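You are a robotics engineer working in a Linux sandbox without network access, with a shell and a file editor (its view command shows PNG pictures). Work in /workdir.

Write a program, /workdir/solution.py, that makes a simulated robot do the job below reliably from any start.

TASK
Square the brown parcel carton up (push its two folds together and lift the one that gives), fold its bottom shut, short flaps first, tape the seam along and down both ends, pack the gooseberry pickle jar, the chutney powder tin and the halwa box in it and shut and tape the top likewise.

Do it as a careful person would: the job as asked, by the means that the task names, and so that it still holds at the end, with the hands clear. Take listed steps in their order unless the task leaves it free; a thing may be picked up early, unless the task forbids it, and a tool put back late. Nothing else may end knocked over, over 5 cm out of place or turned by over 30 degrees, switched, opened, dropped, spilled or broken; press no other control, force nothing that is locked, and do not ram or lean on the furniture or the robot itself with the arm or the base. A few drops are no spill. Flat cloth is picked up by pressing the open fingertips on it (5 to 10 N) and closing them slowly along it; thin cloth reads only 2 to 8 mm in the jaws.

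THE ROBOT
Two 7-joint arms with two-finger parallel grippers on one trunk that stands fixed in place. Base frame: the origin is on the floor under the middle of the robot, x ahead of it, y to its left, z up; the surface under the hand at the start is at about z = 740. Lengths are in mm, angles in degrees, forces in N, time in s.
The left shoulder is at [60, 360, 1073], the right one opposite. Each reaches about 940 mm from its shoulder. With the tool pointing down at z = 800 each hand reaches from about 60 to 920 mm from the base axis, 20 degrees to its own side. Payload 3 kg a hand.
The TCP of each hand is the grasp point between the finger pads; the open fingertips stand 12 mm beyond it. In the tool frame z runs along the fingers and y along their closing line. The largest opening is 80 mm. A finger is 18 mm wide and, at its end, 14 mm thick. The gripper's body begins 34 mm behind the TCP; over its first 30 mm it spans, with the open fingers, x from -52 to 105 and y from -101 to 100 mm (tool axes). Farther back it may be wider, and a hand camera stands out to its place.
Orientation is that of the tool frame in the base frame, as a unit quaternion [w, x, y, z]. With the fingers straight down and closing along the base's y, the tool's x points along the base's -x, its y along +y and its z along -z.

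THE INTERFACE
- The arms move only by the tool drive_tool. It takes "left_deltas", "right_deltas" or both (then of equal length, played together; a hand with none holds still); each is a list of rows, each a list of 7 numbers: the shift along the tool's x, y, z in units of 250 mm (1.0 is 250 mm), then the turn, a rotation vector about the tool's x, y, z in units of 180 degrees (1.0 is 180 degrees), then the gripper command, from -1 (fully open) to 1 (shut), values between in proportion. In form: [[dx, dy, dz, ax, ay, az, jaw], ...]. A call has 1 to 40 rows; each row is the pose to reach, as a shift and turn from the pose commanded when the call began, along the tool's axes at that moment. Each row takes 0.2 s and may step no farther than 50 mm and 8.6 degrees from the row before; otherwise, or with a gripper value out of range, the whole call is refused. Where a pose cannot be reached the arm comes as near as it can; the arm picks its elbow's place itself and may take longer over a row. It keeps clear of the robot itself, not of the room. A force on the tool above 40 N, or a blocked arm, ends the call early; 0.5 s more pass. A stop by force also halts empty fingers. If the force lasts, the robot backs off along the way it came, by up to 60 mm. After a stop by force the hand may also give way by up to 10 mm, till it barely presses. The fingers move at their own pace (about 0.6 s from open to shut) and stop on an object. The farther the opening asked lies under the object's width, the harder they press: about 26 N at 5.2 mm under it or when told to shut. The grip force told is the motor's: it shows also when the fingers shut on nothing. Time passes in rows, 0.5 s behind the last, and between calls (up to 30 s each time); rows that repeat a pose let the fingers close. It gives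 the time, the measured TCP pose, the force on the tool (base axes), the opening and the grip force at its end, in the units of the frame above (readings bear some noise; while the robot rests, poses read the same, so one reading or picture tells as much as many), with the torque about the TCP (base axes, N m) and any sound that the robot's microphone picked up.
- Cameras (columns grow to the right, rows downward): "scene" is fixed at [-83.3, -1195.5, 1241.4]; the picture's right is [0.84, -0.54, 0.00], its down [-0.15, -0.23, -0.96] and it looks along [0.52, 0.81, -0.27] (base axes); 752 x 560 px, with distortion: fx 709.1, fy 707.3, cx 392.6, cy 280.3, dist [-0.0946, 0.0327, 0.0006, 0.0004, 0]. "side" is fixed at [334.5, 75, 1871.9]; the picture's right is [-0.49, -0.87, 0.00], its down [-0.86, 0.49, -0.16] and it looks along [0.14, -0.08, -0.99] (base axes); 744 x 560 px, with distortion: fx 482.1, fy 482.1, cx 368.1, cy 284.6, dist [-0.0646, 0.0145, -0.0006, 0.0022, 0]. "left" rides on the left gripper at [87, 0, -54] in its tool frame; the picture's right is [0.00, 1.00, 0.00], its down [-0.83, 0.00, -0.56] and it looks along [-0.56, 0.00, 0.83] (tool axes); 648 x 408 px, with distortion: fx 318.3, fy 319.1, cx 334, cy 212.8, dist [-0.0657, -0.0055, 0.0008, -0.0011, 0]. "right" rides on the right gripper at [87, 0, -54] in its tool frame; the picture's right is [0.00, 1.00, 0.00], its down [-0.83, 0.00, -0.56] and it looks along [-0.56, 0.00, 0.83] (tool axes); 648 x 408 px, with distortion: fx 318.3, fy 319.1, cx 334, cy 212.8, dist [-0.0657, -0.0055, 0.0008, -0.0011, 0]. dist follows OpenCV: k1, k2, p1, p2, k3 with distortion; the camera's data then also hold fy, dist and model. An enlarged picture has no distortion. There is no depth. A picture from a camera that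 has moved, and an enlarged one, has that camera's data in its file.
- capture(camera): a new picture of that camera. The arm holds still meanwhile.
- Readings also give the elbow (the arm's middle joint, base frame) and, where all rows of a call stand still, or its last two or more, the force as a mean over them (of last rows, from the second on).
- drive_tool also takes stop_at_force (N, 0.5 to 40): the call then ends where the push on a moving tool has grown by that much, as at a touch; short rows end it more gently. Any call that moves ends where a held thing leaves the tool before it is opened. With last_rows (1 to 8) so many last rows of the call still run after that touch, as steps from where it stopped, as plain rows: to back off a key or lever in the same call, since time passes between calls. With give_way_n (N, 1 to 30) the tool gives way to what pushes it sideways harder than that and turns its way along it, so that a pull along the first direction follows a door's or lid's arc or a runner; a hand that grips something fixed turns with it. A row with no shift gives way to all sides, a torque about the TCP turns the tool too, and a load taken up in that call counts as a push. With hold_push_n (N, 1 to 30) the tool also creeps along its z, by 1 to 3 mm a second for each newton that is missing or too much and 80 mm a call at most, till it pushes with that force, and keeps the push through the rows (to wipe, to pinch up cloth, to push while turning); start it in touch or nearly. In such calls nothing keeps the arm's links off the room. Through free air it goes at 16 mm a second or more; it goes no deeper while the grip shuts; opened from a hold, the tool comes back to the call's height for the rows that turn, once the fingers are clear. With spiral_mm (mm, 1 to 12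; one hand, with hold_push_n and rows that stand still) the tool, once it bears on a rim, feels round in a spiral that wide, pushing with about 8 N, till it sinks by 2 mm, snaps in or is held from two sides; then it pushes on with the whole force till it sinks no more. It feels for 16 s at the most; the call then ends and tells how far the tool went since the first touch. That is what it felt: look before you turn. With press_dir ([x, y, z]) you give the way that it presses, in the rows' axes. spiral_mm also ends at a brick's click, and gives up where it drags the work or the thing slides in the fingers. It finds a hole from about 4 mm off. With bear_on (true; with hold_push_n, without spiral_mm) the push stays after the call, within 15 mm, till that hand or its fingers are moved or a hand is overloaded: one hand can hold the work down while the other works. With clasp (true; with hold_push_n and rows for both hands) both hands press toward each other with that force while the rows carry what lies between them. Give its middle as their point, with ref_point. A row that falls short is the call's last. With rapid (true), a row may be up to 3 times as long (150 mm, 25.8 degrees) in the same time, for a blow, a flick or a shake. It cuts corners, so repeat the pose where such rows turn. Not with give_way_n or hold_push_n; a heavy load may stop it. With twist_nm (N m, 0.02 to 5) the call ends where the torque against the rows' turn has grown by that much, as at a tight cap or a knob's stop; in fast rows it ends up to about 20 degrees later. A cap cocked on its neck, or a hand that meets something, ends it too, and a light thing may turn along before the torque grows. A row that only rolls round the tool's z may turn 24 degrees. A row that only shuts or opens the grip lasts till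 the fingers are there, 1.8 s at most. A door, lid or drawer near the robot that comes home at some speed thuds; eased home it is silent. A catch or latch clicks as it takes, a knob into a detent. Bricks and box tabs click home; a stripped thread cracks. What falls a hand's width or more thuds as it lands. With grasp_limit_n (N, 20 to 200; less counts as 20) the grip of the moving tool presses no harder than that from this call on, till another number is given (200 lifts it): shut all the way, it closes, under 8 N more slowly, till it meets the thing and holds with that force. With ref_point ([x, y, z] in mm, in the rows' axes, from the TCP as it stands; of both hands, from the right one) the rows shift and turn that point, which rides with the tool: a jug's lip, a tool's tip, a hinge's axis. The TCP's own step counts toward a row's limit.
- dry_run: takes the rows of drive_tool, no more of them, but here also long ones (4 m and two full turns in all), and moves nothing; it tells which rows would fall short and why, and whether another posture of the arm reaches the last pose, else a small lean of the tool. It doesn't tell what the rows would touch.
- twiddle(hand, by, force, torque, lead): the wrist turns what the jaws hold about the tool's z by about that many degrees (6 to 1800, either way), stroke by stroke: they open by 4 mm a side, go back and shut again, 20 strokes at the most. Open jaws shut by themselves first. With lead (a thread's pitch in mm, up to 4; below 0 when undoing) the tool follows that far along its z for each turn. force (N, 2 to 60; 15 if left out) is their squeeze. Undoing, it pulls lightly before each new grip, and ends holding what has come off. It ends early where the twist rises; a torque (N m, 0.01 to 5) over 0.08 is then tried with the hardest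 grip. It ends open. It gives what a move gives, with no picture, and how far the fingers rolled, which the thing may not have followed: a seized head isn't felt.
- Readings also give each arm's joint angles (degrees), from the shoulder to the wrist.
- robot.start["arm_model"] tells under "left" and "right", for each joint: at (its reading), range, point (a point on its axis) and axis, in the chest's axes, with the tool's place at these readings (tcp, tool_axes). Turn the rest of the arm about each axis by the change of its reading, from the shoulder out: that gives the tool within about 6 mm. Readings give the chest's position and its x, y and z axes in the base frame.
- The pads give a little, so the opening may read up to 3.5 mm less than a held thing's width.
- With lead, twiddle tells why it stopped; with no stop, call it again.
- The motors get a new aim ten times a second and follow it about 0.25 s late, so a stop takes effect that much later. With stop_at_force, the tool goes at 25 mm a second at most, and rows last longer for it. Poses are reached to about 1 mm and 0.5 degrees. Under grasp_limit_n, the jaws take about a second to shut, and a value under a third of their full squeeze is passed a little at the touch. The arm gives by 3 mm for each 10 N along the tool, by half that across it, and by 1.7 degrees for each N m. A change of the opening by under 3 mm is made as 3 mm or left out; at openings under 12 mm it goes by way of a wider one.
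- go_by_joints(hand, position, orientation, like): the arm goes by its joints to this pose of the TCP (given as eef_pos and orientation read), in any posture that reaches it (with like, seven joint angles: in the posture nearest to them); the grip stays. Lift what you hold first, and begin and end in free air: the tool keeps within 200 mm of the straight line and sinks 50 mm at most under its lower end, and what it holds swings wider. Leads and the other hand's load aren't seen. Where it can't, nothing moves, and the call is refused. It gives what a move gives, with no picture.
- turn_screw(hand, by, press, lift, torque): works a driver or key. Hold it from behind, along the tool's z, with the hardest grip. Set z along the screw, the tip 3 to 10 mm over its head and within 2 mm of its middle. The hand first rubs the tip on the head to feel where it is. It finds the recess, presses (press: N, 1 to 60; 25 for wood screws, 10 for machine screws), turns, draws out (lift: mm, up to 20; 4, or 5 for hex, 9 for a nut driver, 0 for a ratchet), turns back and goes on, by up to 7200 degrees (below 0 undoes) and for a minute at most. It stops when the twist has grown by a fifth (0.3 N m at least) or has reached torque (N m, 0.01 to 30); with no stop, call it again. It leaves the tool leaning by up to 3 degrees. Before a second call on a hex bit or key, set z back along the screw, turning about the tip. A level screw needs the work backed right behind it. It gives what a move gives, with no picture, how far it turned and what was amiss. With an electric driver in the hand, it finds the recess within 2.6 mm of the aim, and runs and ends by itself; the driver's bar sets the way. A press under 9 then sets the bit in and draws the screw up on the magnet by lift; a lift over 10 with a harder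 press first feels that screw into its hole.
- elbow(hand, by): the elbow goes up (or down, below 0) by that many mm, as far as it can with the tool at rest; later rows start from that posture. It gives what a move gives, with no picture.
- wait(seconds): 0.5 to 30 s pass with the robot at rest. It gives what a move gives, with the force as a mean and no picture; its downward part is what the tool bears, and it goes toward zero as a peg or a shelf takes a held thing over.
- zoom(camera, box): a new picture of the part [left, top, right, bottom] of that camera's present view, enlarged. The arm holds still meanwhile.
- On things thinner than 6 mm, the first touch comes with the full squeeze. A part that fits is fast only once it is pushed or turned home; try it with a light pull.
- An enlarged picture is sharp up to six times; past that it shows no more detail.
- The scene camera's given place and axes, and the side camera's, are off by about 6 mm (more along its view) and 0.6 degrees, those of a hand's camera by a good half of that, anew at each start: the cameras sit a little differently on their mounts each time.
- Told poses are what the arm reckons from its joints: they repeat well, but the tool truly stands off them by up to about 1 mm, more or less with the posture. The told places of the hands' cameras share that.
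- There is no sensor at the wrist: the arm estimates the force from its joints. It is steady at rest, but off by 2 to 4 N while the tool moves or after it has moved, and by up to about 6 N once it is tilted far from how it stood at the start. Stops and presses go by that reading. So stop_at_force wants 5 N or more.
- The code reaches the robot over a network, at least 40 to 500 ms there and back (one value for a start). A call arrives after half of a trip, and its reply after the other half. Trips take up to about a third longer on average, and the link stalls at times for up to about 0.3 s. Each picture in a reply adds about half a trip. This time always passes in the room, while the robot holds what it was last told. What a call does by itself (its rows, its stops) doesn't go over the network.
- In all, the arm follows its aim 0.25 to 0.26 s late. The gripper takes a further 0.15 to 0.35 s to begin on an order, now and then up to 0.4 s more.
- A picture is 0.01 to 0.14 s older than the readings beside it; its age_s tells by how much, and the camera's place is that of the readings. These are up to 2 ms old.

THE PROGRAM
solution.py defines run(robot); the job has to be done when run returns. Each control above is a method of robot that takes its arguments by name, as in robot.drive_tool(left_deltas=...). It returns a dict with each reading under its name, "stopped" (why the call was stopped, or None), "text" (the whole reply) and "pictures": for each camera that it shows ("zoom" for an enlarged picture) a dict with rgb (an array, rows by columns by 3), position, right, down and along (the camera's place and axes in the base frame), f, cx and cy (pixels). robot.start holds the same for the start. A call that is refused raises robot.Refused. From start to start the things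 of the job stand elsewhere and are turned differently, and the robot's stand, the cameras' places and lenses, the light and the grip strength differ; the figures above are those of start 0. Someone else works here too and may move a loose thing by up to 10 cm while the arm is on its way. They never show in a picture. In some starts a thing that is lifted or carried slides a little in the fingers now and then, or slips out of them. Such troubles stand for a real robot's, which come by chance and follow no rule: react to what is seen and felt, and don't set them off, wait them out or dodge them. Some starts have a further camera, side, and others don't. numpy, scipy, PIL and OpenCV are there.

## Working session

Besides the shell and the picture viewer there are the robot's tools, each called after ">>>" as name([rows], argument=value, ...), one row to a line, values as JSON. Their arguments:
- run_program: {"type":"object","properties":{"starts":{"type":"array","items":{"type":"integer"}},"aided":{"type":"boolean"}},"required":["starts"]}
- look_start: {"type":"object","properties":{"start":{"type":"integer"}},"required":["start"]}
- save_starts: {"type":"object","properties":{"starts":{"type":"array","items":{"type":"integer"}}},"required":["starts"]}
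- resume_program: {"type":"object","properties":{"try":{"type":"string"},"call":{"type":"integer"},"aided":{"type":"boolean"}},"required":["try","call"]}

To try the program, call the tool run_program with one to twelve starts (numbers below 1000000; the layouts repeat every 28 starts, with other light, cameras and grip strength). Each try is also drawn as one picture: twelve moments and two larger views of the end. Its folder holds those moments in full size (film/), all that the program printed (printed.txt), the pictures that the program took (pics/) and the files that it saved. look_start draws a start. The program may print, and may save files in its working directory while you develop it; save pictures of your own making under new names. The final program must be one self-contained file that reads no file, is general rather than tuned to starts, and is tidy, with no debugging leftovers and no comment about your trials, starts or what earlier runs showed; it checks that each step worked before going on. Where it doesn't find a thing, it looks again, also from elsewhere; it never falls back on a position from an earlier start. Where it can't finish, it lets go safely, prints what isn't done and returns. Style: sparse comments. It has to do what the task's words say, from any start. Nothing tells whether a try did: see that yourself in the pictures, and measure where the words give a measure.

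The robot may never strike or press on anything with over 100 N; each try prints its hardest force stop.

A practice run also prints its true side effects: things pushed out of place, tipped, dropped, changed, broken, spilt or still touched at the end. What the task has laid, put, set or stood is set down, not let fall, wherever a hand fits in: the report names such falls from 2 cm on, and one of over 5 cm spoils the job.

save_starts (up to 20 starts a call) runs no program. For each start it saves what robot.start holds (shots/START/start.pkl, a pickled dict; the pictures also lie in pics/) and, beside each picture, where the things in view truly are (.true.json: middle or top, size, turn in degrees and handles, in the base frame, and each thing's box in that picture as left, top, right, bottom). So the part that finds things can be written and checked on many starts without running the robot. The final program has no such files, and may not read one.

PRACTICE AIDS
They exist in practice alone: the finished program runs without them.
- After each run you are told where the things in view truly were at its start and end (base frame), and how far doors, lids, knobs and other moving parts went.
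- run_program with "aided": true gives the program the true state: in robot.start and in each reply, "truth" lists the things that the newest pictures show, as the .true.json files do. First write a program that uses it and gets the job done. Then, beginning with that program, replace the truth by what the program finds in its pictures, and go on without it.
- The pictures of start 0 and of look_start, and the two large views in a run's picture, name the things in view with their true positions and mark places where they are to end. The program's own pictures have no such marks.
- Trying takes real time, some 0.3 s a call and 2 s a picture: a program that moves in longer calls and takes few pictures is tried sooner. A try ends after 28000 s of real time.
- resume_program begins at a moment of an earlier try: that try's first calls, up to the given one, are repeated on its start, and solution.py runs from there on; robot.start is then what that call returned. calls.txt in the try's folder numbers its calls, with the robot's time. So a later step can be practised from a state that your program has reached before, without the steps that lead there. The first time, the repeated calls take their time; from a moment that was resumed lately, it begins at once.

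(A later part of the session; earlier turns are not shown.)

```bash
cd /workdir; cat off.py lay.py mont.py last.sh; ls shots/21 shots/21/pics; cat shots/21/pics/000_side.true.json | head -c 5000
```

```text
import json,cv2,numpy as np
exec(open('/workdir/lib0.py').read())
def load(f):
    d=json.load(open(f.replace('.png','.json')))
    for k in('position','right','down','along','dist'):
        if k in d: d[k]=np.array(d[k],float)
    d['rgb']=cv2.imread(f)[...,::-1].copy(); return d
def ray(pic,u,v):
    x=(u-pic['cx'])/pic['f']; y=(v-pic['cy'])/pic.get('fy',pic['f'])
    if pic.get('dist') is not None:
        x,y=cv2.undistortPoints(np.array([[[x,y]]],float),np.eye(3),pic['dist'])[0,0]
    return unit(pic['along']+x*pic['right']+y*pic['down'])
def onz(pic,u,v,z):
    d=ray(pic,u,v); return pic['position']+d*(z-pic['position'][2])/d[2]
def tri(obs):
    A=np.zeros((3,3)); b=np.zeros(3)
    for pic,u,v in obs:
        d=ray(pic,u,v); M=np.eye(3)-np.outer(d,d); A+=M; b+=M@pic['position']
    return np.linalg.solve(A,b)
exec(open('/workdir/off.py').read())
import pickle,glob
def alltruth(s):
    T={}
    for f in glob.glob(f'/workdir/shots/{s}/pics/*.true.json'):
        d=json.load(open(f)); L=[v for v in d.values() if isinstance(v,list)][0]
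        T.update({x['name'].replace('brown parcel ',''):x for x in L})
    return T
def ortho(pic,z,x0=150,x1=1150,y0=-850,y1=600,res=3):
    X,Y=np.meshgrid(np.arange(x1,x0,-res),np.arange(y1,y0,-res),indexing='ij')
    uv=proj(pic,np.stack([X,Y,np.full(X.shape,z)],-1)).astype(np.float32)
    return cv2.remap(pic['rgb'],uv[...,0],uv[...,1],cv2.INTER_LINEAR)
if __name__=='__main__':
    ims=[]
    for s in range(28):
        st=pickle.load(open(f'shots/{s}/start.pkl','rb')); T=alltruth(s)
        pic=min((st['pictures'][c] for c in('scene','side')),key=lambda p:p['along'][2])
        im=ortho(pic,742,res=3.7)[...,::-1].copy()
        def px(p): return (int((600-p[1])/3.7),int((1150-p[0])/3.7))
        def box(c,yaw,a0,a1,b0,b1,col):
            R=rot(UP,yaw); cv2.polylines(im,[np.array([px(V(*c)+R@V(a,b,0)) for a,b in[(a0,b0),(a1,b0),(a1,b1),(a0,b1)]])],True,col,1)
        yaw=T['carton inside']['yaw']; c=V(*T['carton inside']['top'])+rot(UP,yaw)@V(0,45,0)
        box(c,yaw,-100,240,-120,120,(0,0,255))
        for n in('blue tape gun','food board','carton leaflet'):
            if n in T: x=T[n]; box(x['centre'],x['yaw'],-x['size'][0]/2,x['size'][0]/2,-x['size'][1]/2,x['size'][1]/2,(0,255,0))
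        cv2.circle(im,px((500,0)),3,(255,255,255),-1)
        cv2.putText(im,str(s),(5,20),0,.7,(255,255,255),2); ims.append(im)
    while len(ims)%5: ims.append(ims[0]*0)
    cv2.imwrite('view/a.png',np.vstack([np.hstack(ims[i:i+5]) for i in range(0,len(ims),5)]))
import sys,cv2,numpy as np
# usage: mont.py out cols width files...
out,cols,w=sys.argv[1],int(sys.argv[2]),int(sys.argv[3])
ims=[]
for f in sys.argv[4:]:
    i=cv2.imread(f); i=cv2.resize(i,(w,int(i.shape[0]*w/i.shape[1])),interpolation=cv2.INTER_AREA)
    t='/'.join(f.split('/')[-1:]); cv2.putText(i,t,(3,14),0,.45,(0,0,0),3); cv2.putText(i,t,(3,14),0,.45,(255,255,255),1)
    ims.append(i)
rows=[]
for k in range(0,len(ims),cols):
    r=ims[k:k+cols]; H=max(i.shape[0] for i in r)
    r=[np.pad(i,((0,H-i.shape[0]),(0,0),(0,0))) for i in r]
    while len(r)<cols: r.append(np.zeros_like(r[0]))
    rows.append(np.hstack(r))
cv2.imwrite('view/'+out+'.png',np.vstack(rows))
#!/bin/bash
d=$(ls -d /workdir/runs/* | sort | tail -1); echo $d
cat $d/log.txt 2>/dev/null | cut -c1-${1:-230}
shots/21:
pics
start.pkl

shots/21/pics:
000_left.json
000_left.png
000_left.true.json
000_right.json
000_right.png
000_right.true.json
000_scene.json
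000_scene.png
000_scene.true.json
000_side.json
000_side.png
000_side.true.json
{"time_s": 0.0, "things": [{"name": "brown parcel carton", "centre": [490.0, -10.0, 742.0], "size": [200.0, 101.0, 4.0], "yaw": -90.0, "tilt": 0, "foot_top_z": [740.0, 743.0]}, {"name": "gooseberry pickle jar", "centre": [606.0, 249.0, 782.0], "size": [54.0, 54.0, 68.0], "yaw": 59.0, "tilt": 0, "foot_top_z": [748.0, 816.0], "box": [523, 349, 556, 382]}, {"name": "brown parcel carton inside", "top": [445.0, -10.0, 813.0], "size": [188.0, 128.0], "yaw": -90.0}, {"name": "chutney powder tin", "centre": [529.0, 295.0, 783.0], "size": [55.0, 55.0, 70.0], "yaw": 59.0, "tilt": 0, "foot_top_z": [748.0, 818.0], "box": [541, 310, 576, 345]}, {"name": "halwa box", "centre": [452.0, 341.0, 778.0], "size": [80.0, 40.0, 60.0], "yaw": 59.0, "tilt": 0, "foot_top_z": [748.0, 808.0], "box": [551, 271, 601, 313]}, {"name": "brown parcel carton back wall", "centre": [490.0, -150.0, 751.0], "moves": "turns", "axis": [-1.0, 0.0, 0.0], "pivot": [490.0, -250.0, 749.0], "now": 178.0, "shut_open": [90.0, 0.0], "box": [291, 294, 390, 343]}, {"name": "brown parcel carton left wall", "centre": [490.0, 20.0, 748.0], "moves": "turns", "axis": [-1.0, 0.0, 0.0], "pivot": [490.0, -50.0, 749.0], "now": 2.0, "shut_open": [90.0, 0.0], "box": [387, 295, 457, 340]}, {"name": "brown parcel carton back bottom flap", "centre": [404.0, -150.0, 751.0], "handles": [[376.0, -182.0, 751.0]], "moves": "turns", "axis": [0.0, -1.0, 0.0], "pivot": [439.0, -150.0, 751.0], "now": 0.0, "shut_open": [90.0, 0.0], "box": [294, 265, 386, 296]}, {"name": "brown parcel carton right wall", "centre": [490.0, -180.0, 744.0], "moves": "turns", "axis": [-1.0, 0.0, 0.0], "pivot": [490.0, -110.0, 743.0], "now": 2.0, "shut_open": [90.0, 0.0]}, {"name": "brown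 parcel carton front bottom flap", "centre": [404.0, -10.0, 742.0], "handles": [[376.0, 22.0, 742.0]], "moves": "turns", "axis": [0.0, 1.0, 0.0], "pivot": [439.0, -10.0, 742.0], "now": 0.0, "shut_open": [90.0, 0.0], "box": [386, 264, 450, 295]}, {"name": "brown parcel carton back top flap", "centre": [576.0, -150.0, 751.0], "handles": [[604.0, -150.0, 751.0]], "moves": "turns", "axis": [0.0, 1.0, 0.0], "pivot": [541.0, -150.0, 751.0], "now": 0.0, "shut_open": [90.0, 0.0], "box": [293, 340, 388, 376]}, {"name": "brown parcel carton left bottom flap", "centre": [408.0, 20.0, 748.0], "handles": [[380.0, -2.0, 749.0]], "moves": "turns", "axis": [0.0, -1.0, 0.03], "pivot": [443.0, 20.0, 748.0], "now": 0.0, "shut_open": [90.0, 0.0], "box": [388, 265, 452, 296]}, {"name": "brown parcel carton front top flap", "centre": [576.0, -10.0, 742.0], "handles": [[604.0, -10.0, 742.0]], "moves": "turns", "axis": [0.0, -1.0, 0.0], "pivot": [541.0, -10.0, 742.0], "now": 0.0, "shut_open": [90.0, 0.0], "box": [361, 342, 457, 376]}, {"name": "brown parcel carton right bottom flap", "centre": [408.0, -180.0, 744.0], "handles": [[380.0, -158.0, 743.0]], "moves": "turns", "axis": [0.0, 1.0, -0.03], "pivot": [443.0, -180.0, 744.0], "now": -0.0, "shut_open": [90.0, 0.0]}, {"name": "brown parcel carton left top flap", "centre": [572.0, 20.0, 748.0], "handles": [[600.0, 20.0, 748.0]], "moves": "turns", "axis": [0.0, 1.0, -0.03], "pivot": [537.0, 20.0, 748.0], "now": 0.0, "shut_open": [90.0, 0.0], "box": [390, 338, 457, 373]}, {"name": "food board", "centre": [529.0, 295.0, 744.0], "size": [110.0, 270.0, 8.0], "yaw": 59.0, "tilt": 0, "foot_top_z": [740.0, 748.0], "box": [501, 269, 603, 402]}]}
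```

```bash
cd /workdir; for r in 013 020 021 022 023 024 025 026 027 028; do echo "=== $r"; f=$(ls -d runs/${r}_*)/solution.py; awk '/^def run/{p=1} p' $f | cut -c1-260; head -3 $(dirname $f)/calls.txt | cut -c1-150; done
```

```text
=== 013
def run(robot):
    b=Bot(robot); c,ex,ez=cframe(b)
    th=open_up(b,c,ex,hold=15)
    c,ex,ez=cframe(b)
    th=round2(b,c,ex,th,top=140)
    zoom_at(b,'scene',c+UP*100+ex*50,220)
1 0.1 s capture
2 3.8 s drive_tool
3 5.3 s drive_tool
=== 020
def run(robot):
    b=Bot(robot); M=toolM(17.2); t=V(-1,0,0)
    b.go(left=[(V(490,60,900),),(V(490,330,1000),)])
    for y,x0,ps,dz in((20,500,30,7),(20,520,-43,6)):
        P=lambda x,z:gunpose(V(x,y,z),t,ps,M)
        b.go(right=[P(x0,810),P(x0,775)]); gstate(b,f'--- {ps}')
        b.go(right=[P(x0,762-dz)],step=3); b.last=robot.wait(seconds=.5); gstate(b,'press')
        b.go(right=[P(x0-50,762-dz)],step=8); gstate(b,'drag')
        zoom_at(b,'scene',V(x0-30,y,790),80)
        b.go(right=[P(x0-60,790)],step=8); gstate(b,'lift')
        zoom_at(b,'scene',V(x0-30,y,790),80)
1 2.2 s drive_tool
2 2.3 s capture
3 4.5 s drive_tool
=== 021
def run(robot):
    b=Bot(robot); T=alltr(b); o,R,th=cfit(T); ex=unit(R[:,0]*V(1,1,0)); print(o,ex,th)
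    b.go(right=[(b.cmd['right'][0]+UP*80,)])
    T=stand_up(b,o,ex,th,V(480,-100,0),-25)
    print(cfit(T)); print(list(T))
    b.r.capture(camera='scene')
1 0.1 s capture
2 3.8 s drive_tool
3 5.3 s drive_tool
=== 022
def run(robot):
    b=Bot(robot); T=alltr(b); o,R,th=cfit(T); ex=unit(R[:,0]*V(1,1,0)); print(o,ex,th)
    b.go(right=[(b.cmd['right'][0]+UP*80,)])
    T=stand_up(b,o,ex,th,V(480,-100,0),-25)
    if T: print(cfit(T)); print(list(T))
    b.r.capture(camera='scene')
1 0.1 s capture
2 3.8 s drive_tool
3 5.3 s drive_tool
=== 023
def run(robot):
    b=Bot(robot); T=alltr(b); o,R,th=cfit(T); ex=unit(R[:,0]*V(1,1,0)); print(o,ex,th)
    b.go(right=[(b.cmd['right'][0]+UP*80,)])
    T=stand_up(b,o,ex,th,V(480,-100,0),-25)
    if T: print(cfit(T)); print(list(T))
    b.r.capture(camera='scene')
1 0.1 s capture
2 3.8 s drive_tool
3 5.3 s drive_tool
=== 024
def run(robot):
    b=Bot(robot); T=alltr(b); o,R,th=cfit(T); ex=unit(R[:,0]*V(1,1,0)); print(o,ex,th)
    b.go(right=[(b.cmd['right'][0]+UP*80,)])
    T=stand_up(b,o,ex,th,V(480,-100,0),-25)
    if T: print(cfit(T)); print(list(T))
    b.r.capture(camera='scene')
1 0.1 s capture
2 3.8 s drive_tool
3 5.3 s drive_tool
=== 025
def run(robot):
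    b=Bot(robot); ex=V(0,-1,0)
    def mv(dz,sq,step=4):
        b.rows({h:(lambda p:p+[p[-1]]*2)(b.path(h,[(b.cmd[h][0]+UP*dz+g*ex*sq/2,)],step)) for h,g in(('left',1),('right',-1))})
        print(b.last['left_mean force'],b.last['right_mean force'],b.pose('left')[0],b.pose('right')[0]); return cfit(state(b,(dz,sq)))[0][2]
    mv(0,3)
    for k in range(4):
        z=mv(12,0)
        if z>750: 
            mv(30,0,15); b.last=b.r.wait(seconds=4); state(b,'wait'); break
        mv(-12,0); mv(0,3)
1 0.1 s capture
2 3.8 s drive_tool
3 5.3 s drive_tool
=== 026
def run(robot):
    b=Bot(robot); o=V(490,-10,748)
    RL=frame(-UP,V(0,1,0))
    b.go(left=[(o+V(0,70,60),DOWN,20),(o+V(0,70,12+4),)])
    b.go(left=[(o+V(0,70,12-9),)],step=2); print(b.F('left'))
    def slide(tag):
        out=[]
        for d in(8,-16,8):
            b.rows({'right':(lambda p:p+[p[-1]]*2)(b.path('right',[(b.cmd['right'][0]+V(d,0,0),)],4))}); out.append(V(*b.last['right_mean force']))
        print(tag,out,'dFx/2',(out[1][0]-out[0][0])/2)
    for pitch,roll,w in((0,0,30),(8,0,30),(20,0,30),(45,0,30),(0,20,0)):
        R=rot(V(1,0,0),pitch)@frame(-UP,V(0,1,0)) if not roll else rot(V(1,0,0),roll)@DOWN
        tips=np.array([[x,y,12] for x in(-9,9) for y in(-w/2-14,w/2+14)]); dz=-(tips@R.T)[:,2].min()
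        P=o+V(0,-170,dz)
        b.go(right=[(P+UP*40,R,w),(P+UP*5,)])
        if pitch in(0,45): slide('air')
        b.go(right=[(P-UP*6,)],step=3); slide((pitch,roll)); b.go(right=[(P+UP*40,)])
    state(b)
1 2.5 s drive_tool
2 5.3 s drive_tool
3 8.5 s drive_tool
=== 027
def run(robot):
    b=Bot(robot); T=alltr(b); o,R,th=cfit(T); ex=unit(R[:,0]*V(1,1,0)); print(o,ex,th)
    b.go(right=[(b.cmd['right'][0]+UP*80,),(V(480,-480,1050),)])
    T=stand_up(b,o,ex,th,V(480,-100,0),-25)
    if T: print(cfit(T)); print(list(T))
    b.r.capture(camera='scene')
1 0.1 s capture
2 3.8 s drive_tool
3 5.3 s drive_tool
=== 028
def run(robot):
    b=Bot(robot); c,e,n,th=ufit(alltr(b)); print(c,e,n,th)
    T=crease_short(b,c,e,168)
    if T:
        c,e,n,th=ufit(T)
        b.go(left=[(b.cmd['left'][0]+V(0,120,0),)])
        press_short(b,c,e,n,168)
1 0.1 s capture
2 3.8 s drive_tool
3 5.3 s drive_tool
```

```bash
cd /workdir; for r in 035 036 037 038 039 040 041 042 ; do echo "=== $r"; f=$(ls -d runs/${r}_*)/solution.py; awk '/^def run/{p=1} p' $f | cut -c1-300; cut -c1-170 $(dirname $f)/log.txt | tail -32; done
```

```text
=== 035
def run(robot):
    b=Bot(robot); c,e,n,th=ufit(alltr(b)); print(c,e,n,th)
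    M=toolM(18); G=lambda s,z,ps,y=0:gunpose(c+e*s+n*y+UP*(174+z),e,ps,M)
    b.go(right=[(V(600,-350,1180),),G(-100,80,0,170),G(-170,60,0,60),G(-170,0,0)],step=35); gstate(b,'start'); state(b,'start'); print(qs(b))
    b.go(right=[G(-160,-55,0),G(-128,-55,0)],step=20); gstate(b,'near'); state(b,'near')
    zoom_at(b,'side',c+UP*200,250)
    b.go(right=[G(-110,-55,0)],step=3,stop_at_force=5); gstate(b,'touch'); state(b,'touch'); print(sounds(b))
    robot.capture(camera='scene')
[464.2 -86.  740. ] [-0.5 -0.9  0. ] [ 0.9 -0.5  0. ] 88.6
SHORT t: 213.2
left_eef_pos: [433.2, -148.3, 927.4]
left_orientation: [0.002, -0.49, 0.872, -0.005]
left_ft_force: [2.0, -1.8, 8.3]
left_torque: [-0.1, -0.16, 0.05]
left_grip_width: 43.3
left_grasp_force: 0.0
left_joint angles: [-66.1, -55.9, 105.8, 104.7, 58.8, 68.4, 78.6]
left_elbow: [21.9, 77.0, 1232.0]
right_eef_pos: [644.2, -184.5, 1181.9]
right_orientation: [-0.341, 0.095, 0.93, 0.097]
right_ft_fo
start [ 644.2 -184.5 1181.9] F [-0.1  2.2 -5.8] T [0.06, 0.36, 0.33] w 22.0 20.1  c[-43.2  17.4  14.3] h[ 45.9   0.1 -14.9] [] short right
start FL [ 2.  -1.8  8.3] FR [-0.1  2.2 -5.8] [404.0, -47.0, 861.0] -122.0 90 bb=88 bt=2 bw=91 fb=89 ft=4 lb=90 lw=89 rb=90 rt=0 rw=89 short right
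qL[-66. -56. 106. 105.  59.  68.  79.] qR[  0.  48.  21.  33.  14. 133.  38.]
near [ 548.1   52.  1047.9] F [ 0.3  1.4 -4.9] T [0.39, 0.01, 0.75] w 22.0 20.5  c[-43.5  17.4  14.6] h[ 44.8   0.  -14.6] [] 
near FL [1.2 0.1 8.4] FR [ 0.3  1.4 -4.9] [404.0, -47.0, 861.0] -122.0 90 bb=88 bt=2 bw=91 fb=89 ft=4 lb=90 lw=89 rb=90 rt=0 rw=89 
touch [ 539.   37. 1048.] F [ 2.3  4.6 -4.9] T [0.84, -0.38, 0.56] w 22.0 19.9  c[-43.9  17.5  14.9] h[ 44.9  -0.5 -14. ] [] 
touch FL [ 0.8 -1.1  8.4] FR [ 2.3  4.6 -4.9] [404.0, -47.0, 861.0] -122.0 90 bb=88 bt=2 bw=91 fb=89 ft=4 lb=90 lw=89 rb=90 rt=0 rw=89 
["right joints allow a turn about the tool's z of: [60.0, -300.0]", 'stops so far: 1, the hardest at 40 N']
=== 036
def run(robot):
    b=Bot(robot); c,e,n,th=ufit(alltr(b)); print(c,e,n,th)
    M=toolM(18); G=lambda s,z,ps,y=0:gunpose(c+e*s+n*y+UP*(174+z),e,ps,M)
    def arc(s0,a0,a1,r,p0,p1,k=6): return [G(s0+r*sind(a),r*cosd(a),p) for a,p in zip(np.linspace(a0,a1,k),np.linspace(p0,p1,k))]
    b.go(right=[G(-107,-55,0)],step=3); gstate(b,'press'); state(b,'press')
    b.go(right=[G(-107,-25,0)],step=6); gstate(b,'up'); state(b,'up'); print(sounds(b))
    b.go(right=[G(-107,0,0)]+arc(-98,-90,0,9,0,0),step=6); gstate(b,'corner'); state(b,'corner'); print(sounds(b))
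    b.go(right=[G(-60,8,0)],step=6); gstate(b,'top'); state(b,'top'); print(sounds(b))
    zoom_at(b,'side',c+UP*174-e*80,120)
    zoom_at(b,'scene',c+UP*200-e*80,100)
[463.9 -86.  740. ] [-0.5 -0.9 -0. ] [ 0.9 -0.5  0. ] 88.6
press [ 537.9   33.1 1048.2] F [ 1.9  4.8 -5.3] T [0.66, -0.2, 0.64] w 22.8 20.5  c[-44.   19.5  14.4] h[ 44.5  -2.1 -14.7] [] 
press FL [ 0.8 -1.3  8.1] FR [ 1.9  4.8 -5.3] [404.0, -47.0, 861.0] -122.0 90 bb=88 bt=2 bw=91 fb=89 ft=4 lb=90 lw=89 rb=90 rt=0 rw=89 
up [ 537.7   32.9 1077.3] F [ 1.6  2.5 -9.3] T [0.89, 0.06, 0.5] w 22.8 19.8  c[-42.8  19.4  14.9] h[ 44.6  -2.5 -13.9] [] 
up FL [ 0.6 -1.8  8.1] FR [ 1.6  2.5 -9.3] [404.0, -47.0, 861.0] -122.0 90 bb=88 bt=2 bw=91 fb=89 ft=4 lb=90 lw=89 rb=90 rt=0 rw=89 
["right joints allow a turn about the tool's z of: [60.0, -310.0]", 'stops so far: 1, the hardest at 40 N']
corner [ 533.4   25.9 1113.8] F [ 1.9  2.5 -1.1] T [0.56, -0.17, 0.5] w 22.4 19.8  c[-44.1  18.5  15.4] h[ 43.9  -1.3 -14.3] ['heard: rip'] 
corner FL [ 0.6 -1.4  7.3] FR [ 1.9  2.5 -1.1] [404.0, -47.0, 861.0] -122.0 90 bb=89 bt=2 bw=91 fb=90 ft=4 lb=90 lw=89 rb=90 rt=0 rw=89 
["right joints allow a turn about the tool's z of: [50.0, -310.0]", 'heard: rip', 'stops so far: 1, the hardest at 40 N']
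top [ 513.9   -7.2 1112.8] F [0.1 2.5 2.2] T [-0.05, 0.02, 0.71] w 22.0 20.5  c[-44.9  17.5  15.2] h[ 44.1  -0.  -13.7] ['heard: rip'] 
top FL [ 1.5 -1.   7.2] FR [0.1 2.5 2.2] [404.0, -47.0, 861.0] -122.0 90 bb=90 bt=2 bw=91 fb=90 ft=4 lb=90 lw=89 rb=90 rt=0 rw=89 
["right joints allow a turn about the tool's z of: [60.0, -310.0]", 'heard: rip', 'stops so far: 1, the hardest at 40 N']
=== 037
def run(robot):
    b=Bot(robot); c,e,n,th=ufit(alltr(b)); print(c,e,n,th)
    M=toolM(18); G=lambda s,z,ps,y=0:gunpose(c+e*s+n*y+UP*(174+z),e,ps,M)
    def arc(s0,a0,a1,r,p0,p1,k=6): return [G(s0+r*sind(a),r*cosd(a),p) for a,p in zip(np.linspace(a0,a1,k),np.linspace(p0,p1,k))]
    R=frame(-UP,e); P=lambda s,z,y=0:(c+e*s+n*y+UP*(174+z+12),R)
    b.go(left=[P(70,15),P(70,25,-100),P(-20,50,-170)],step=20); state(b,'left off'); print(qs(b))
    b.go(right=[G(20,8,10)],step=10); gstate(b,'top'); state(b,'top')
    b.go(right=[G(85,8,25)],step=10); gstate(b,'top'); T=state(b,'top'); print([k for k in T if 'carton' not in k or 'tape' in k]); print(qs(b))
    zoom_at(b,'side',c+UP*174,150)
    b.go(left=[P(-60,25,-100),P(-60,15)],step=20); b.go(left=[P(-60,-2)],step=5); state(b,'hold');print(qs(b))
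    zoom_at(b,'scene',c+UP*200+e*80,120)
[463.8 -86.  740. ] [-0.5 -0.9  0. ] [ 0.9 -0.5 -0. ] 88.7
left off FL [ 1.8 -2.1 -0.7] FR [-0.1  1.1  3. ] [404.0, -47.0, 861.0] -122.0 90 bb=90 bw=91 fb=90 ft=4 lb=90 lt=-0 lw=89 rb=90 rt=0 rw=89 
qL[-28. -50.  76. 143.  55.  66.  70.] qR[-17.  37.  49.  88.  36. 102.  63.]
top [ 453.  -102.2 1116.8] F [ 1.5  3.4 15.9] T [0.78, -0.03, 0.67] w 22.0 19.9  c[-44.8  17.4  14.5] h[ 43.9  -0.3 -14.2] ['heard: rip, rip'] 
top FL [ 0.1 -0.6  1. ] FR [ 1.5  3.4 15.9] [404.0, -47.0, 861.0] -122.0 90 bb=90 bw=91 fb=90 ft=4 lb=90 lt=-0 lw=89 rb=90 rt=0 rw=89 
top [ 392.2 -200.5 1105.2] F [0.3 2.5 0.1] T [0.51, -0.06, 0.67] w 22.8 19.4  c[-42.   20.   14.9] h[ 45.4  -2.3 -14.6] ['heard: rip, rip, rip'] 
top FL [ 0.7 -1.4  0.7] FR [0.3 2.5 0.1] [404.0, -48.0, 861.0] -122.0 90 bb=90 bw=91 fb=90 ft=3 lb=90 lt=-0 lw=89 rb=90 rt=0 rw=89 
['gooseberry pickle jar', 'chutney powder tin', 'halwa box', 'blue tape gun']
qL[-28. -50.  76. 143.  55.  66.  70.] qR[-48.  -1.  48. 127.  44. 116.   8.]
hold FL [0.3 0.6 9.5] FR [-0.2  0.4 -1.8] [405.0, -48.0, 861.0] -122.0 90 bb=90 bt=3 bw=91 fb=90 ft=2 lb=90 lt=-0 lw=89 rb=90 rw=89 
qL[-72. -50. 105. 114.  55.  64.  66.] qR[-48.  -1.  49. 127.  44. 116.   8.]
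=== 038
def run(robot):
    b=Bot(robot); c,e,n,th=ufit(alltr(b)); print(c,e,n,th)
    M=toolM(18); G=lambda s,z,ps,y=0:gunpose(c+e*s+n*y+UP*(174+z),e,ps,M)
    def arc(s0,a0,a1,r,p0,p1,k=6): return [G(s0+r*sind(a),r*cosd(a),p) for a,p in zip(np.linspace(a0,a1,k),np.linspace(p0,p1,k))]
    R=frame(-UP*cosd(12)+e*sind(12),e); P=lambda s,z,y=0:(c+e*s+n*y+UP*(174+z+2)-R@V(0,0,12),R)
    b.go(right=[G(95,10,45)],step=10,turn=5); gstate(b,'top'); state(b,'top')
    b.go(left=[P(-70,25,-130),P(-70,15)],step=20); b.go(left=[P(-70,-3)],step=5); state(b,'hold');print(qs(b)); gstate(b,'hold')
    b.go(right=arc(100,0,90,10,45,60),step=6,turn=4); gstate(b,'corner'); state(b,'corner'); print(qs(b))
    zoom_at(b,'scene',c+UP*170+e*100,90)
    b.go(right=[G(110,-30,60)],step=6); gstate(b,'down'); state(b,'down')
    b.go(right=[G(110,-60,60)],step=6); gstate(b,'down'); state(b,'down'); print(qs(b))
    zoom_at(b,'scene',c+UP*150+e*100,90)
[464.4 -86.7 740. ] [-0.5 -0.9 -0. ] [ 0.9 -0.5 -0. ] 88.7
top [ 356.4 -261.5 1081.1] F [0.8 1.2 2.7] T [0.48, -0.13, 0.54] w 22.0 20.5  c[-43.2  17.6  14.9] h[ 44.6  -0.6 -14.5] ['heard: rip'] 
top FL [-0.4  0.7 -1. ] FR [0.8 1.2 2.7] [404.0, -48.0, 861.0] -122.0 90 bb=90 bw=91 fb=90 ft=3 lb=90 lt=-0 lw=89 rb=90 rt=0 rw=89 
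hold FL [-0.5  1.3  8.3] FR [1.  1.4 1. ] [404.0, -48.0, 861.0] -122.0 90 bb=90 bt=3 bw=91 fb=90 ft=3 lb=90 lt=-0 lw=89 rb=90 rw=89 
qL[-78. -43. 108. 115.  60.  65.  59.] qR[-51.  -5.  42. 135.  40. 119. -19.]
hold [ 356.5 -261.4 1081. ] F [1.  1.4 1. ] T [0.56, -0.27, 0.51] w 22.0 20.0  c[-43.   17.6  14.9] h[ 44.7  -0.7 -14.6] [] 
corner [ 328.8 -306.8 1037.2] F [-1.3  0.7 -3.7] T [0.01, 0.22, 0.5] w 22.0 20.1  c[-44.2  17.3  14.8] h[ 45.4   0.3 -14.1] [] 
corner FL [-0.4  0.7  9. ] FR [-1.3  0.7 -3.7] [405.0, -48.0, 861.0] -122.0 90 bb=90 bt=3 bw=91 fb=90 ft=3 lb=90 lt=-0 lw=89 rb=90 rw=89 
qL[-78. -43. 108. 115.  60.  65.  59.] qR[-53.  -1.  37. 140.  34. 116. -39.]
down [ 328.5 -306.9 1007.6] F [ 0.4  2.1 -3.7] T [-0.11, -0.02, 0.7] w 22.0 20.0  c[-42.9  17.2  14.5] h[ 45.    0.1 -14.1] [] 
down FL [-0.2  0.9  9.2] FR [ 0.4  2.1 -3.7] [405.0, -48.0, 861.0] -122.0 90 bb=90 bt=3 bw=91 fb=90 ft=3 lb=90 lt=-0 lw=89 rb=90 rw=89 
down [ 328.  -307.   977.1] F [-0.3  0.3 -3.2] T [-0.1, 0.0, 0.46] w 22.0 20.1  c[-43.6  16.7  14.4] h[ 45.5   0.7 -13.9] [] 
down FL [ 0.9 -0.4  8.7] FR [-0.3  0.3 -3.2] [405.0, -48.0, 861.0] -122.0 90 bb=90 bt=3 bw=91 fb=90 ft=3 lb=90 lt=-0 lw=89 rb=90 rw=89 
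qL[-78. -43. 108. 115.  60.  65.  59.] qR[-57.   9.  41. 142.  31. 105. -40.]
=== 039
def run(robot):
    b=Bot(robot); c,e,n,th=ufit(alltr(b)); print(c,e,n,th)
    M=toolM(18); G=lambda s,z,ps,y=0:gunpose(c+e*s+n*y+UP*(174+z),e,ps,M)
    b.go(right=[G(125,-60,60)],step=6); gstate(b,'off'); state(b,'off')
    b.go(right=[G(150,-60,60)],step=6); gstate(b,'off'); state(b,'off')
    b.go(left=[(b.cmd['left'][0]+UP*30,),(b.cmd['left'][0]+UP*30-n*180,)]); state(b,'left off')
    b.go(left=[look_pose(c-n*230+e*130+UP*260,c+e*110+UP*150,UP)]); print(qs(b))
    zoom_at(b,'left',c+UP*150+e*110,90)
    zoom_at(b,'side',c+UP*150+e*50,120)
[465.1 -86.9 740. ] [-0.5 -0.9  0. ] [ 0.9 -0.5  0. ] 88.7
off [ 322.7 -318.7  976.8] F [ 1.   3.  -3.6] T [0.06, 0.07, 0.6] w 22.0 20.5  c[-43.8  17.7  14.5] h[ 45.1   0.6 -14. ] [] 
off FL [ 1.8 -0.8  8.5] FR [ 1.   3.  -3.6] [405.0, -48.0, 861.0] -122.0 90 bb=90 bt=3 bw=91 fb=90 ft=3 lb=90 lt=-0 lw=89 rb=90 rw=89 
off [ 309.8 -339.7  976.9] F [ 1.1  1.8 -4.9] T [0.0, 0.15, 0.7] w 22.0 19.9  c[-43.8  17.5  14.6] h[ 45.1   0.5 -14. ] [] 
off FL [ 2.2 -0.8  7.7] FR [ 1.1  1.8 -4.9] [405.0, -48.0, 861.0] -122.0 90 bb=90 bt=3 bw=91 fb=90 ft=3 lb=90 lt=-0 lw=89 rb=90 rw=89 
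left off FL [ 0.5 -0.3 -0.4] FR [ 0.3  0.5 -4.6] [404.0, -47.0, 861.0] -122.0 90 bb=90 bw=91 fb=90 ft=2 lb=90 lt=-0 lw=89 rb=90 rt=0 rw=89 
qL[-19. -46.  90. 139.  54.  28.   7.] qR[-59.   8.  39. 142.  26. 107. -43.]
=== 040
def run(robot):
    b=Bot(robot); c,e,n,th=ufit(alltr(b)); print(c,e,n,th)
    M=toolM(18); G=lambda s,z,ps,y=0:gunpose(c+e*s+n*y+UP*(174+z),e,ps,M)
    def st(tag):
        F=b.F('right'); L=b.F('left'); print(tag,'R',V(F@e,F@n,F[2]),'L',V(L@e,L@n,L[2]),'T',round(V(*b.last['right_torque'])@n,2),b.last['right_grip_width'],[l for l in b.last['text'].split('\n') if 'heard' in l],b.last['stopped'])
    b.go(right=[G(114,-10,60)],step=6); st('114')
    for s in(111,108,106,104):
        b.go(right=[G(s,-10,60)],step=6); st(s)
    state(b)
    for z in(-25,-40,-55,-65):
        b.go(right=[G(104,z,60)],step=6); st(z)
    state(b)
    for ps in(50,42,36,30):
        b.go(right=[G(106+max(0,42-ps)*.45,-65,ps)],step=6,turn=4); st(ps)
    gstate(b,'tilt'); state(b)
    b.go(right=[G(125,-70,30)],step=6); st('off')
    b.go(right=[G(150,-60,45)],step=6); st('off')
    b.go(left=[(b.cmd['left'][0]+UP*30,),(b.cmd['left'][0]+UP*30-n*180,)]); state(b,'left off')
    b.go(left=[look_pose(c-n*230+e*170+UP*260,c+e*110+UP*150,UP)])
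    zoom_at(b,'left',c+UP*140+e*110,90)
[465.  -86.9 740. ] [-0.5 -0.9  0. ] [ 0.9 -0.5 -0. ] 88.7
114 R [ 0.6 -1.3 -2.2] L [-0.9  0.4  9.7] T -0.12 22.0 [] None
111 R [ 2.5 -1.3 -2.1] L [-1.7  0.1  9.6] T -0.32 22.0 [] None
108 R [ 3.1 -1.4 -3.4] L [-1.9  0.7  9.4] T -0.3 22.8 [] None
106 R [ 3.7 -1.4 -3.5] L [-1.8  0.4  9.6] T -0.41 23.2 [] None
104 R [ 3.9 -1.  -3.1] L [-1.9  0.7  9.5] T -0.58 23.2 [] None
 FL [1.6 1.2 9.5] FR [-2.9 -2.8 -3.1] [405.0, -48.0, 862.0] -122.0 90 bb=90 bt=3 bw=91 fb=90 ft=3 lb=90 lt=-0 lw=89 rb=90 rw=89 
-25 R [ 1.1 -0.1 -2.5] L [-1.3  0.6  9.5] T -0.36 23.6 [] None
-40 R [ 1.8 -1.2 -2.4] L [-1.3  0.5  9.7] T -0.52 23.6 [] None
-55 R [ 0.4  0.3 -3.2] L [ 0.  -0.6  8. ] T -0.48 23.6 [] None
-65 R [ 1.2 -0.3 -3.4] L [ 0.3 -0.4  7.6] T -0.32 23.6 [] None
 FL [-0.5  0.   7.6] FR [-0.9 -0.8 -3.4] [405.0, -48.0, 861.0] -122.0 90 bb=90 bt=3 bw=91 fb=90 ft=3 lb=90 lt=-0 lw=89 rb=90 rw=89 
50 R [ 1.8  0.7 -4.5] L [ 0.5 -1.1  7.8] T -0.12 23.6 [] None
42 R [12.  -1.8  2.4] L [-4.5 -0.5  6.7] T -0.36 23.9 [] None
36 R [11.2  1.5  2. ] L [-4.7  1.   7.1] T -0.34 24.7 [] None
30 R [14.6  0.5 11.1] L [-4.2 -0.4  8.2] T -0.39 25.5 [] None
tilt [ 370.4 -240.2 1032.9] F [ -7.3 -12.7  11.1] T [-0.17, 0.46, 0.64] w 25.5 19.9  c[-51.8   7.9  15.4] h[ 39.2   6.6 -12.9] [] 
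 FL [1.9 3.8 8.2] FR [ -7.3 -12.7  11.1] [408.0, -42.0, 861.0] -121.0 90 bb=90 bt=2 bw=91 fb=90 ft=2 lb=90 lt=-0 lw=89 rb=90 rw=89 
off R [-1.9 -0.3 -4.5] L [-2.5  0.4  8.5] T 0.15 24.3 [] None
off R [-1.7  1.6 -4.2] L [-1.8  1.6  7.6] T -0.16 23.6 ['heard: snap'] None
left off FL [1.1 0.1 0.5] FR [ 1.6  0.2 -5.1] [408.0, -43.0, 861.0] -121.0 90 bb=90 bw=91 fb=90 ft=1 lb=90 lt=-0 lw=89 rb=90 rt=0 rw=89 
=== 041
def run(robot):
    b=Bot(robot); c,e,n,th=ufit(alltr(b)); print(c,e,n,th)
    M=toolM(18); G=lambda s,z,ps,y=0:gunpose(c+e*s+n*y+UP*(174+z),e,ps,M)
    def st(tag):
        F=b.F('right'); L=b.F('left'); print(tag,'R',V(F@e,F@n,F[2]),'L',V(L@e,L@n,L[2]),'T',round(V(*b.last['right_torque'])@n,2),b.last['right_grip_width'],[l for l in b.last['text'].split('\n') if 'heard' in l],b.last['stopped'])
    b.go(left=[(b.cmd['left'][0]-UP*3,)])
    b.go(right=[G(118,-4,70),G(118,-6,80),G(118,-8,90),G(118,-10,98)],step=16); st('118'); print(qs(b))
    for s in(116,114,113,112):
        b.go(right=[G(s,-10,98)],step=6); st(s)
    state(b)
    for z in(-20,-30,-40,-50,-60):
        b.go(right=[G(112,z,98)],step=6); st(z)
    state(b)
    b.go(right=[G(125,-60,98)],step=6); st('off')
    b.go(right=[G(150,-60,90)],step=6); st('off')
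    b.go(left=[(b.cmd['left'][0]+UP*30,),(b.cmd['left'][0]+UP*30-n*180,)]); state(b,'left off')
    b.go(left=[look_pose(c-n*230+e*170+UP*260,c+e*110+UP*150,UP)])
    zoom_at(b,'left',c+UP*140+e*110,90)
[465.  -86.9 740. ] [-0.5 -0.9  0. ] [ 0.9 -0.5 -0. ] 88.7
118 R [ 0.2  0.1 -3.8] L [ 0.2 -0.6 15.9] T 0.14 22.0 [] None
qL[-78. -43. 108. 115.  60.  65.  59.] qR[-60.  30.  35. 139.  20. 102. -77.]
116 R [ 0.8  0.3 -4. ] L [ 0.1 -0.9 16.2] T 0.04 22.0 [] None
114 R [ 3.4 -0.2 -4.2] L [-1.3 -1.3 16.2] T 0.11 22.0 [] None
113 R [ 5.5  0.1 -4. ] L [-2.1 -1.  14.6] T 0.26 22.0 ['heard: rip'] None
112 R [ 6.2 -0.5 -4.4] L [-2.7 -0.2 14.5] T 0.04 22.0 [] None
 FL [ 1.2  2.4 14.5] FR [-3.7 -5.  -4.4] [406.0, -47.0, 863.0] -122.0 90 bb=90 bt=3 bw=91 fb=90 ft=2 lb=90 lt=-0 lw=89 rb=90 rw=89 
-20 R [ 6.1  0.5 -2.6] L [-3.9  0.1 14.3] T 0.06 22.0 ['heard: rip'] None
-30 R [ 5.9 -0.4 -3.2] L [-3.4  0.9 13.5] T 0.03 22.0 [] None
-40 R [ 6.  -0.3 -2.5] L [-3.9  1.1 13.4] T 0.08 22.0 ['heard: rip'] None
-50 R [ 7.6  0.2 -1.8] L [-3.3  1.4 13.2] T 0.1 22.0 [] None
-60 R [ 8.4 -0.6 -1.7] L [-3.6  0.7 12.8] T 0.02 22.0 [] None
 FL [ 2.5  2.7 12.8] FR [-4.9 -6.8 -1.7] [407.0, -47.0, 861.0] -121.0 90 bb=90 bt=3 bw=91 fb=90 ft=2 lb=90 lt=-0 lw=89 rb=90 rw=89 
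off R [-0.5 -1.  -4.2] L [-3.7  0.1 12.8] T 0.11 22.0 [] None
off R [-1.9  0.7 -5.4] L [-3.6  0.5 13.2] T -0.1 22.0 [] None
left off FL [ 1.4 -1.  -1.7] FR [ 1.3  0.9 -4.8] [406.0, -47.0, 861.0] -121.0 90 bb=90 bw=91 fb=90 ft=2 lb=90 lt=-0 lw=89 rb=90 rt=0 rw=89 
=== 042
def run(robot):
    b=Bot(robot); c,e,n,th=ufit(alltr(b)); print(c,e,n,th)
    M=toolM(18); G=lambda s,z,ps,y=0:gunpose(c+e*s+n*y+UP*(174+z),e,ps,M)
    for w in((122,-50,95),(122,-50,80),(122,-50,70),(122,-50,60),(122,-50,52),(122,-50,45),(125,-50,38),(128,-50,30),(135,-50,30),(145,-50,30),(155,-50,30),(165,-50,30),(165,-50,20),(175,-45,10),(190,-45,10)):
        b.go(right=[G(*w)],step=20,turn=5)
        if st(b,e,w): break
    b.go(left=[(b.cmd['left'][0]+UP*30,),(b.cmd['left'][0]+UP*30-n*180,)]); state(b,'left off')
    b.go(left=[look_pose(c-n*230+e*170+UP*260,c+e*110+UP*150,UP)])
    zoom_at(b,'left',c+UP*140+e*110,90)
[466.9 -85.9 740. ] [-0.5 -0.9  0. ] [ 0.9 -0.5 -0. ] 88.7
(122, -50, 95) R [ 0.3 -0.7 -5.4] L [-0.4  0.9 13. ] T 0.12 22.0 [] None
(122, -50, 80) R [ 0.8 -0.9 -5.1] L [ 0.4 -0.5 14.6] T 0.03 22.0 [] None
(122, -50, 70) R [-0.3 -0.2 -6. ] L [ 1.3 -0.6 15.3] T 0.04 22.0 [] None
(122, -50, 60) R [ 1.  -0.2 -4.4] L [ 0.7 -0.8 15. ] T 0.15 22.0 [] None
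(122, -50, 52) R [-0.7 -0.1 -6.7] L [ 1.1 -1.3 15.1] T 0.2 22.0 [] None
(122, -50, 45) R [ 2.3  0.7 -4.8] L [ 1.  -1.8 15.5] T 0.07 22.0 [] None
(125, -50, 38) R [ 1.5 -0.8 -4.9] L [ 0.9 -1.2 14.8] T 0.04 22.0 [] None
(128, -50, 30) R [-0.   2.2 -4.3] L [ 1.  -0.9 15. ] T 0.09 22.0 [] None
(135, -50, 30) R [-0.4  2.  -4.2] L [ 0.9 -0.6 14.5] T -0.02 22.0 [] None
(145, -50, 30) R [-0.4  0.7 -5.1] L [ 1.1 -0.7 14.7] T 0.17 22.0 [] None
(155, -50, 30) R [ 0.6  0.1 -5.3] L [ 0.5  0.2 14.1] T 0.11 22.0 [] None
(165, -50, 30) R [ 0.6  0.2 -5. ] L [ 1.4 -0.4 14.8] T 0.12 22.0 [] None
(165, -50, 20) R [ 0.3 -0.2 -5.5] L [ 1.3  0.3 14. ] T 0.19 22.0 [] None
(175, -45, 10) R [ 1.5  0.9 -4.6] L [ 0.1 -0.5 15.1] T 0.3 22.0 [] None
(190, -45, 10) R [-0.6 -1.1 -5.3] L [ 0.1 -0.2 14.5] T 0.12 22.0 [] None
left off FL [ 1.9  0.  -0.1] FR [-0.9 -0.4 -6.1] [404.0, -47.0, 861.0] -121.0 90 bb=90 bw=91 fb=90 ft=2 lb=90 lt=-0 lw=89 rb=90 rt=0 rw=89 
```

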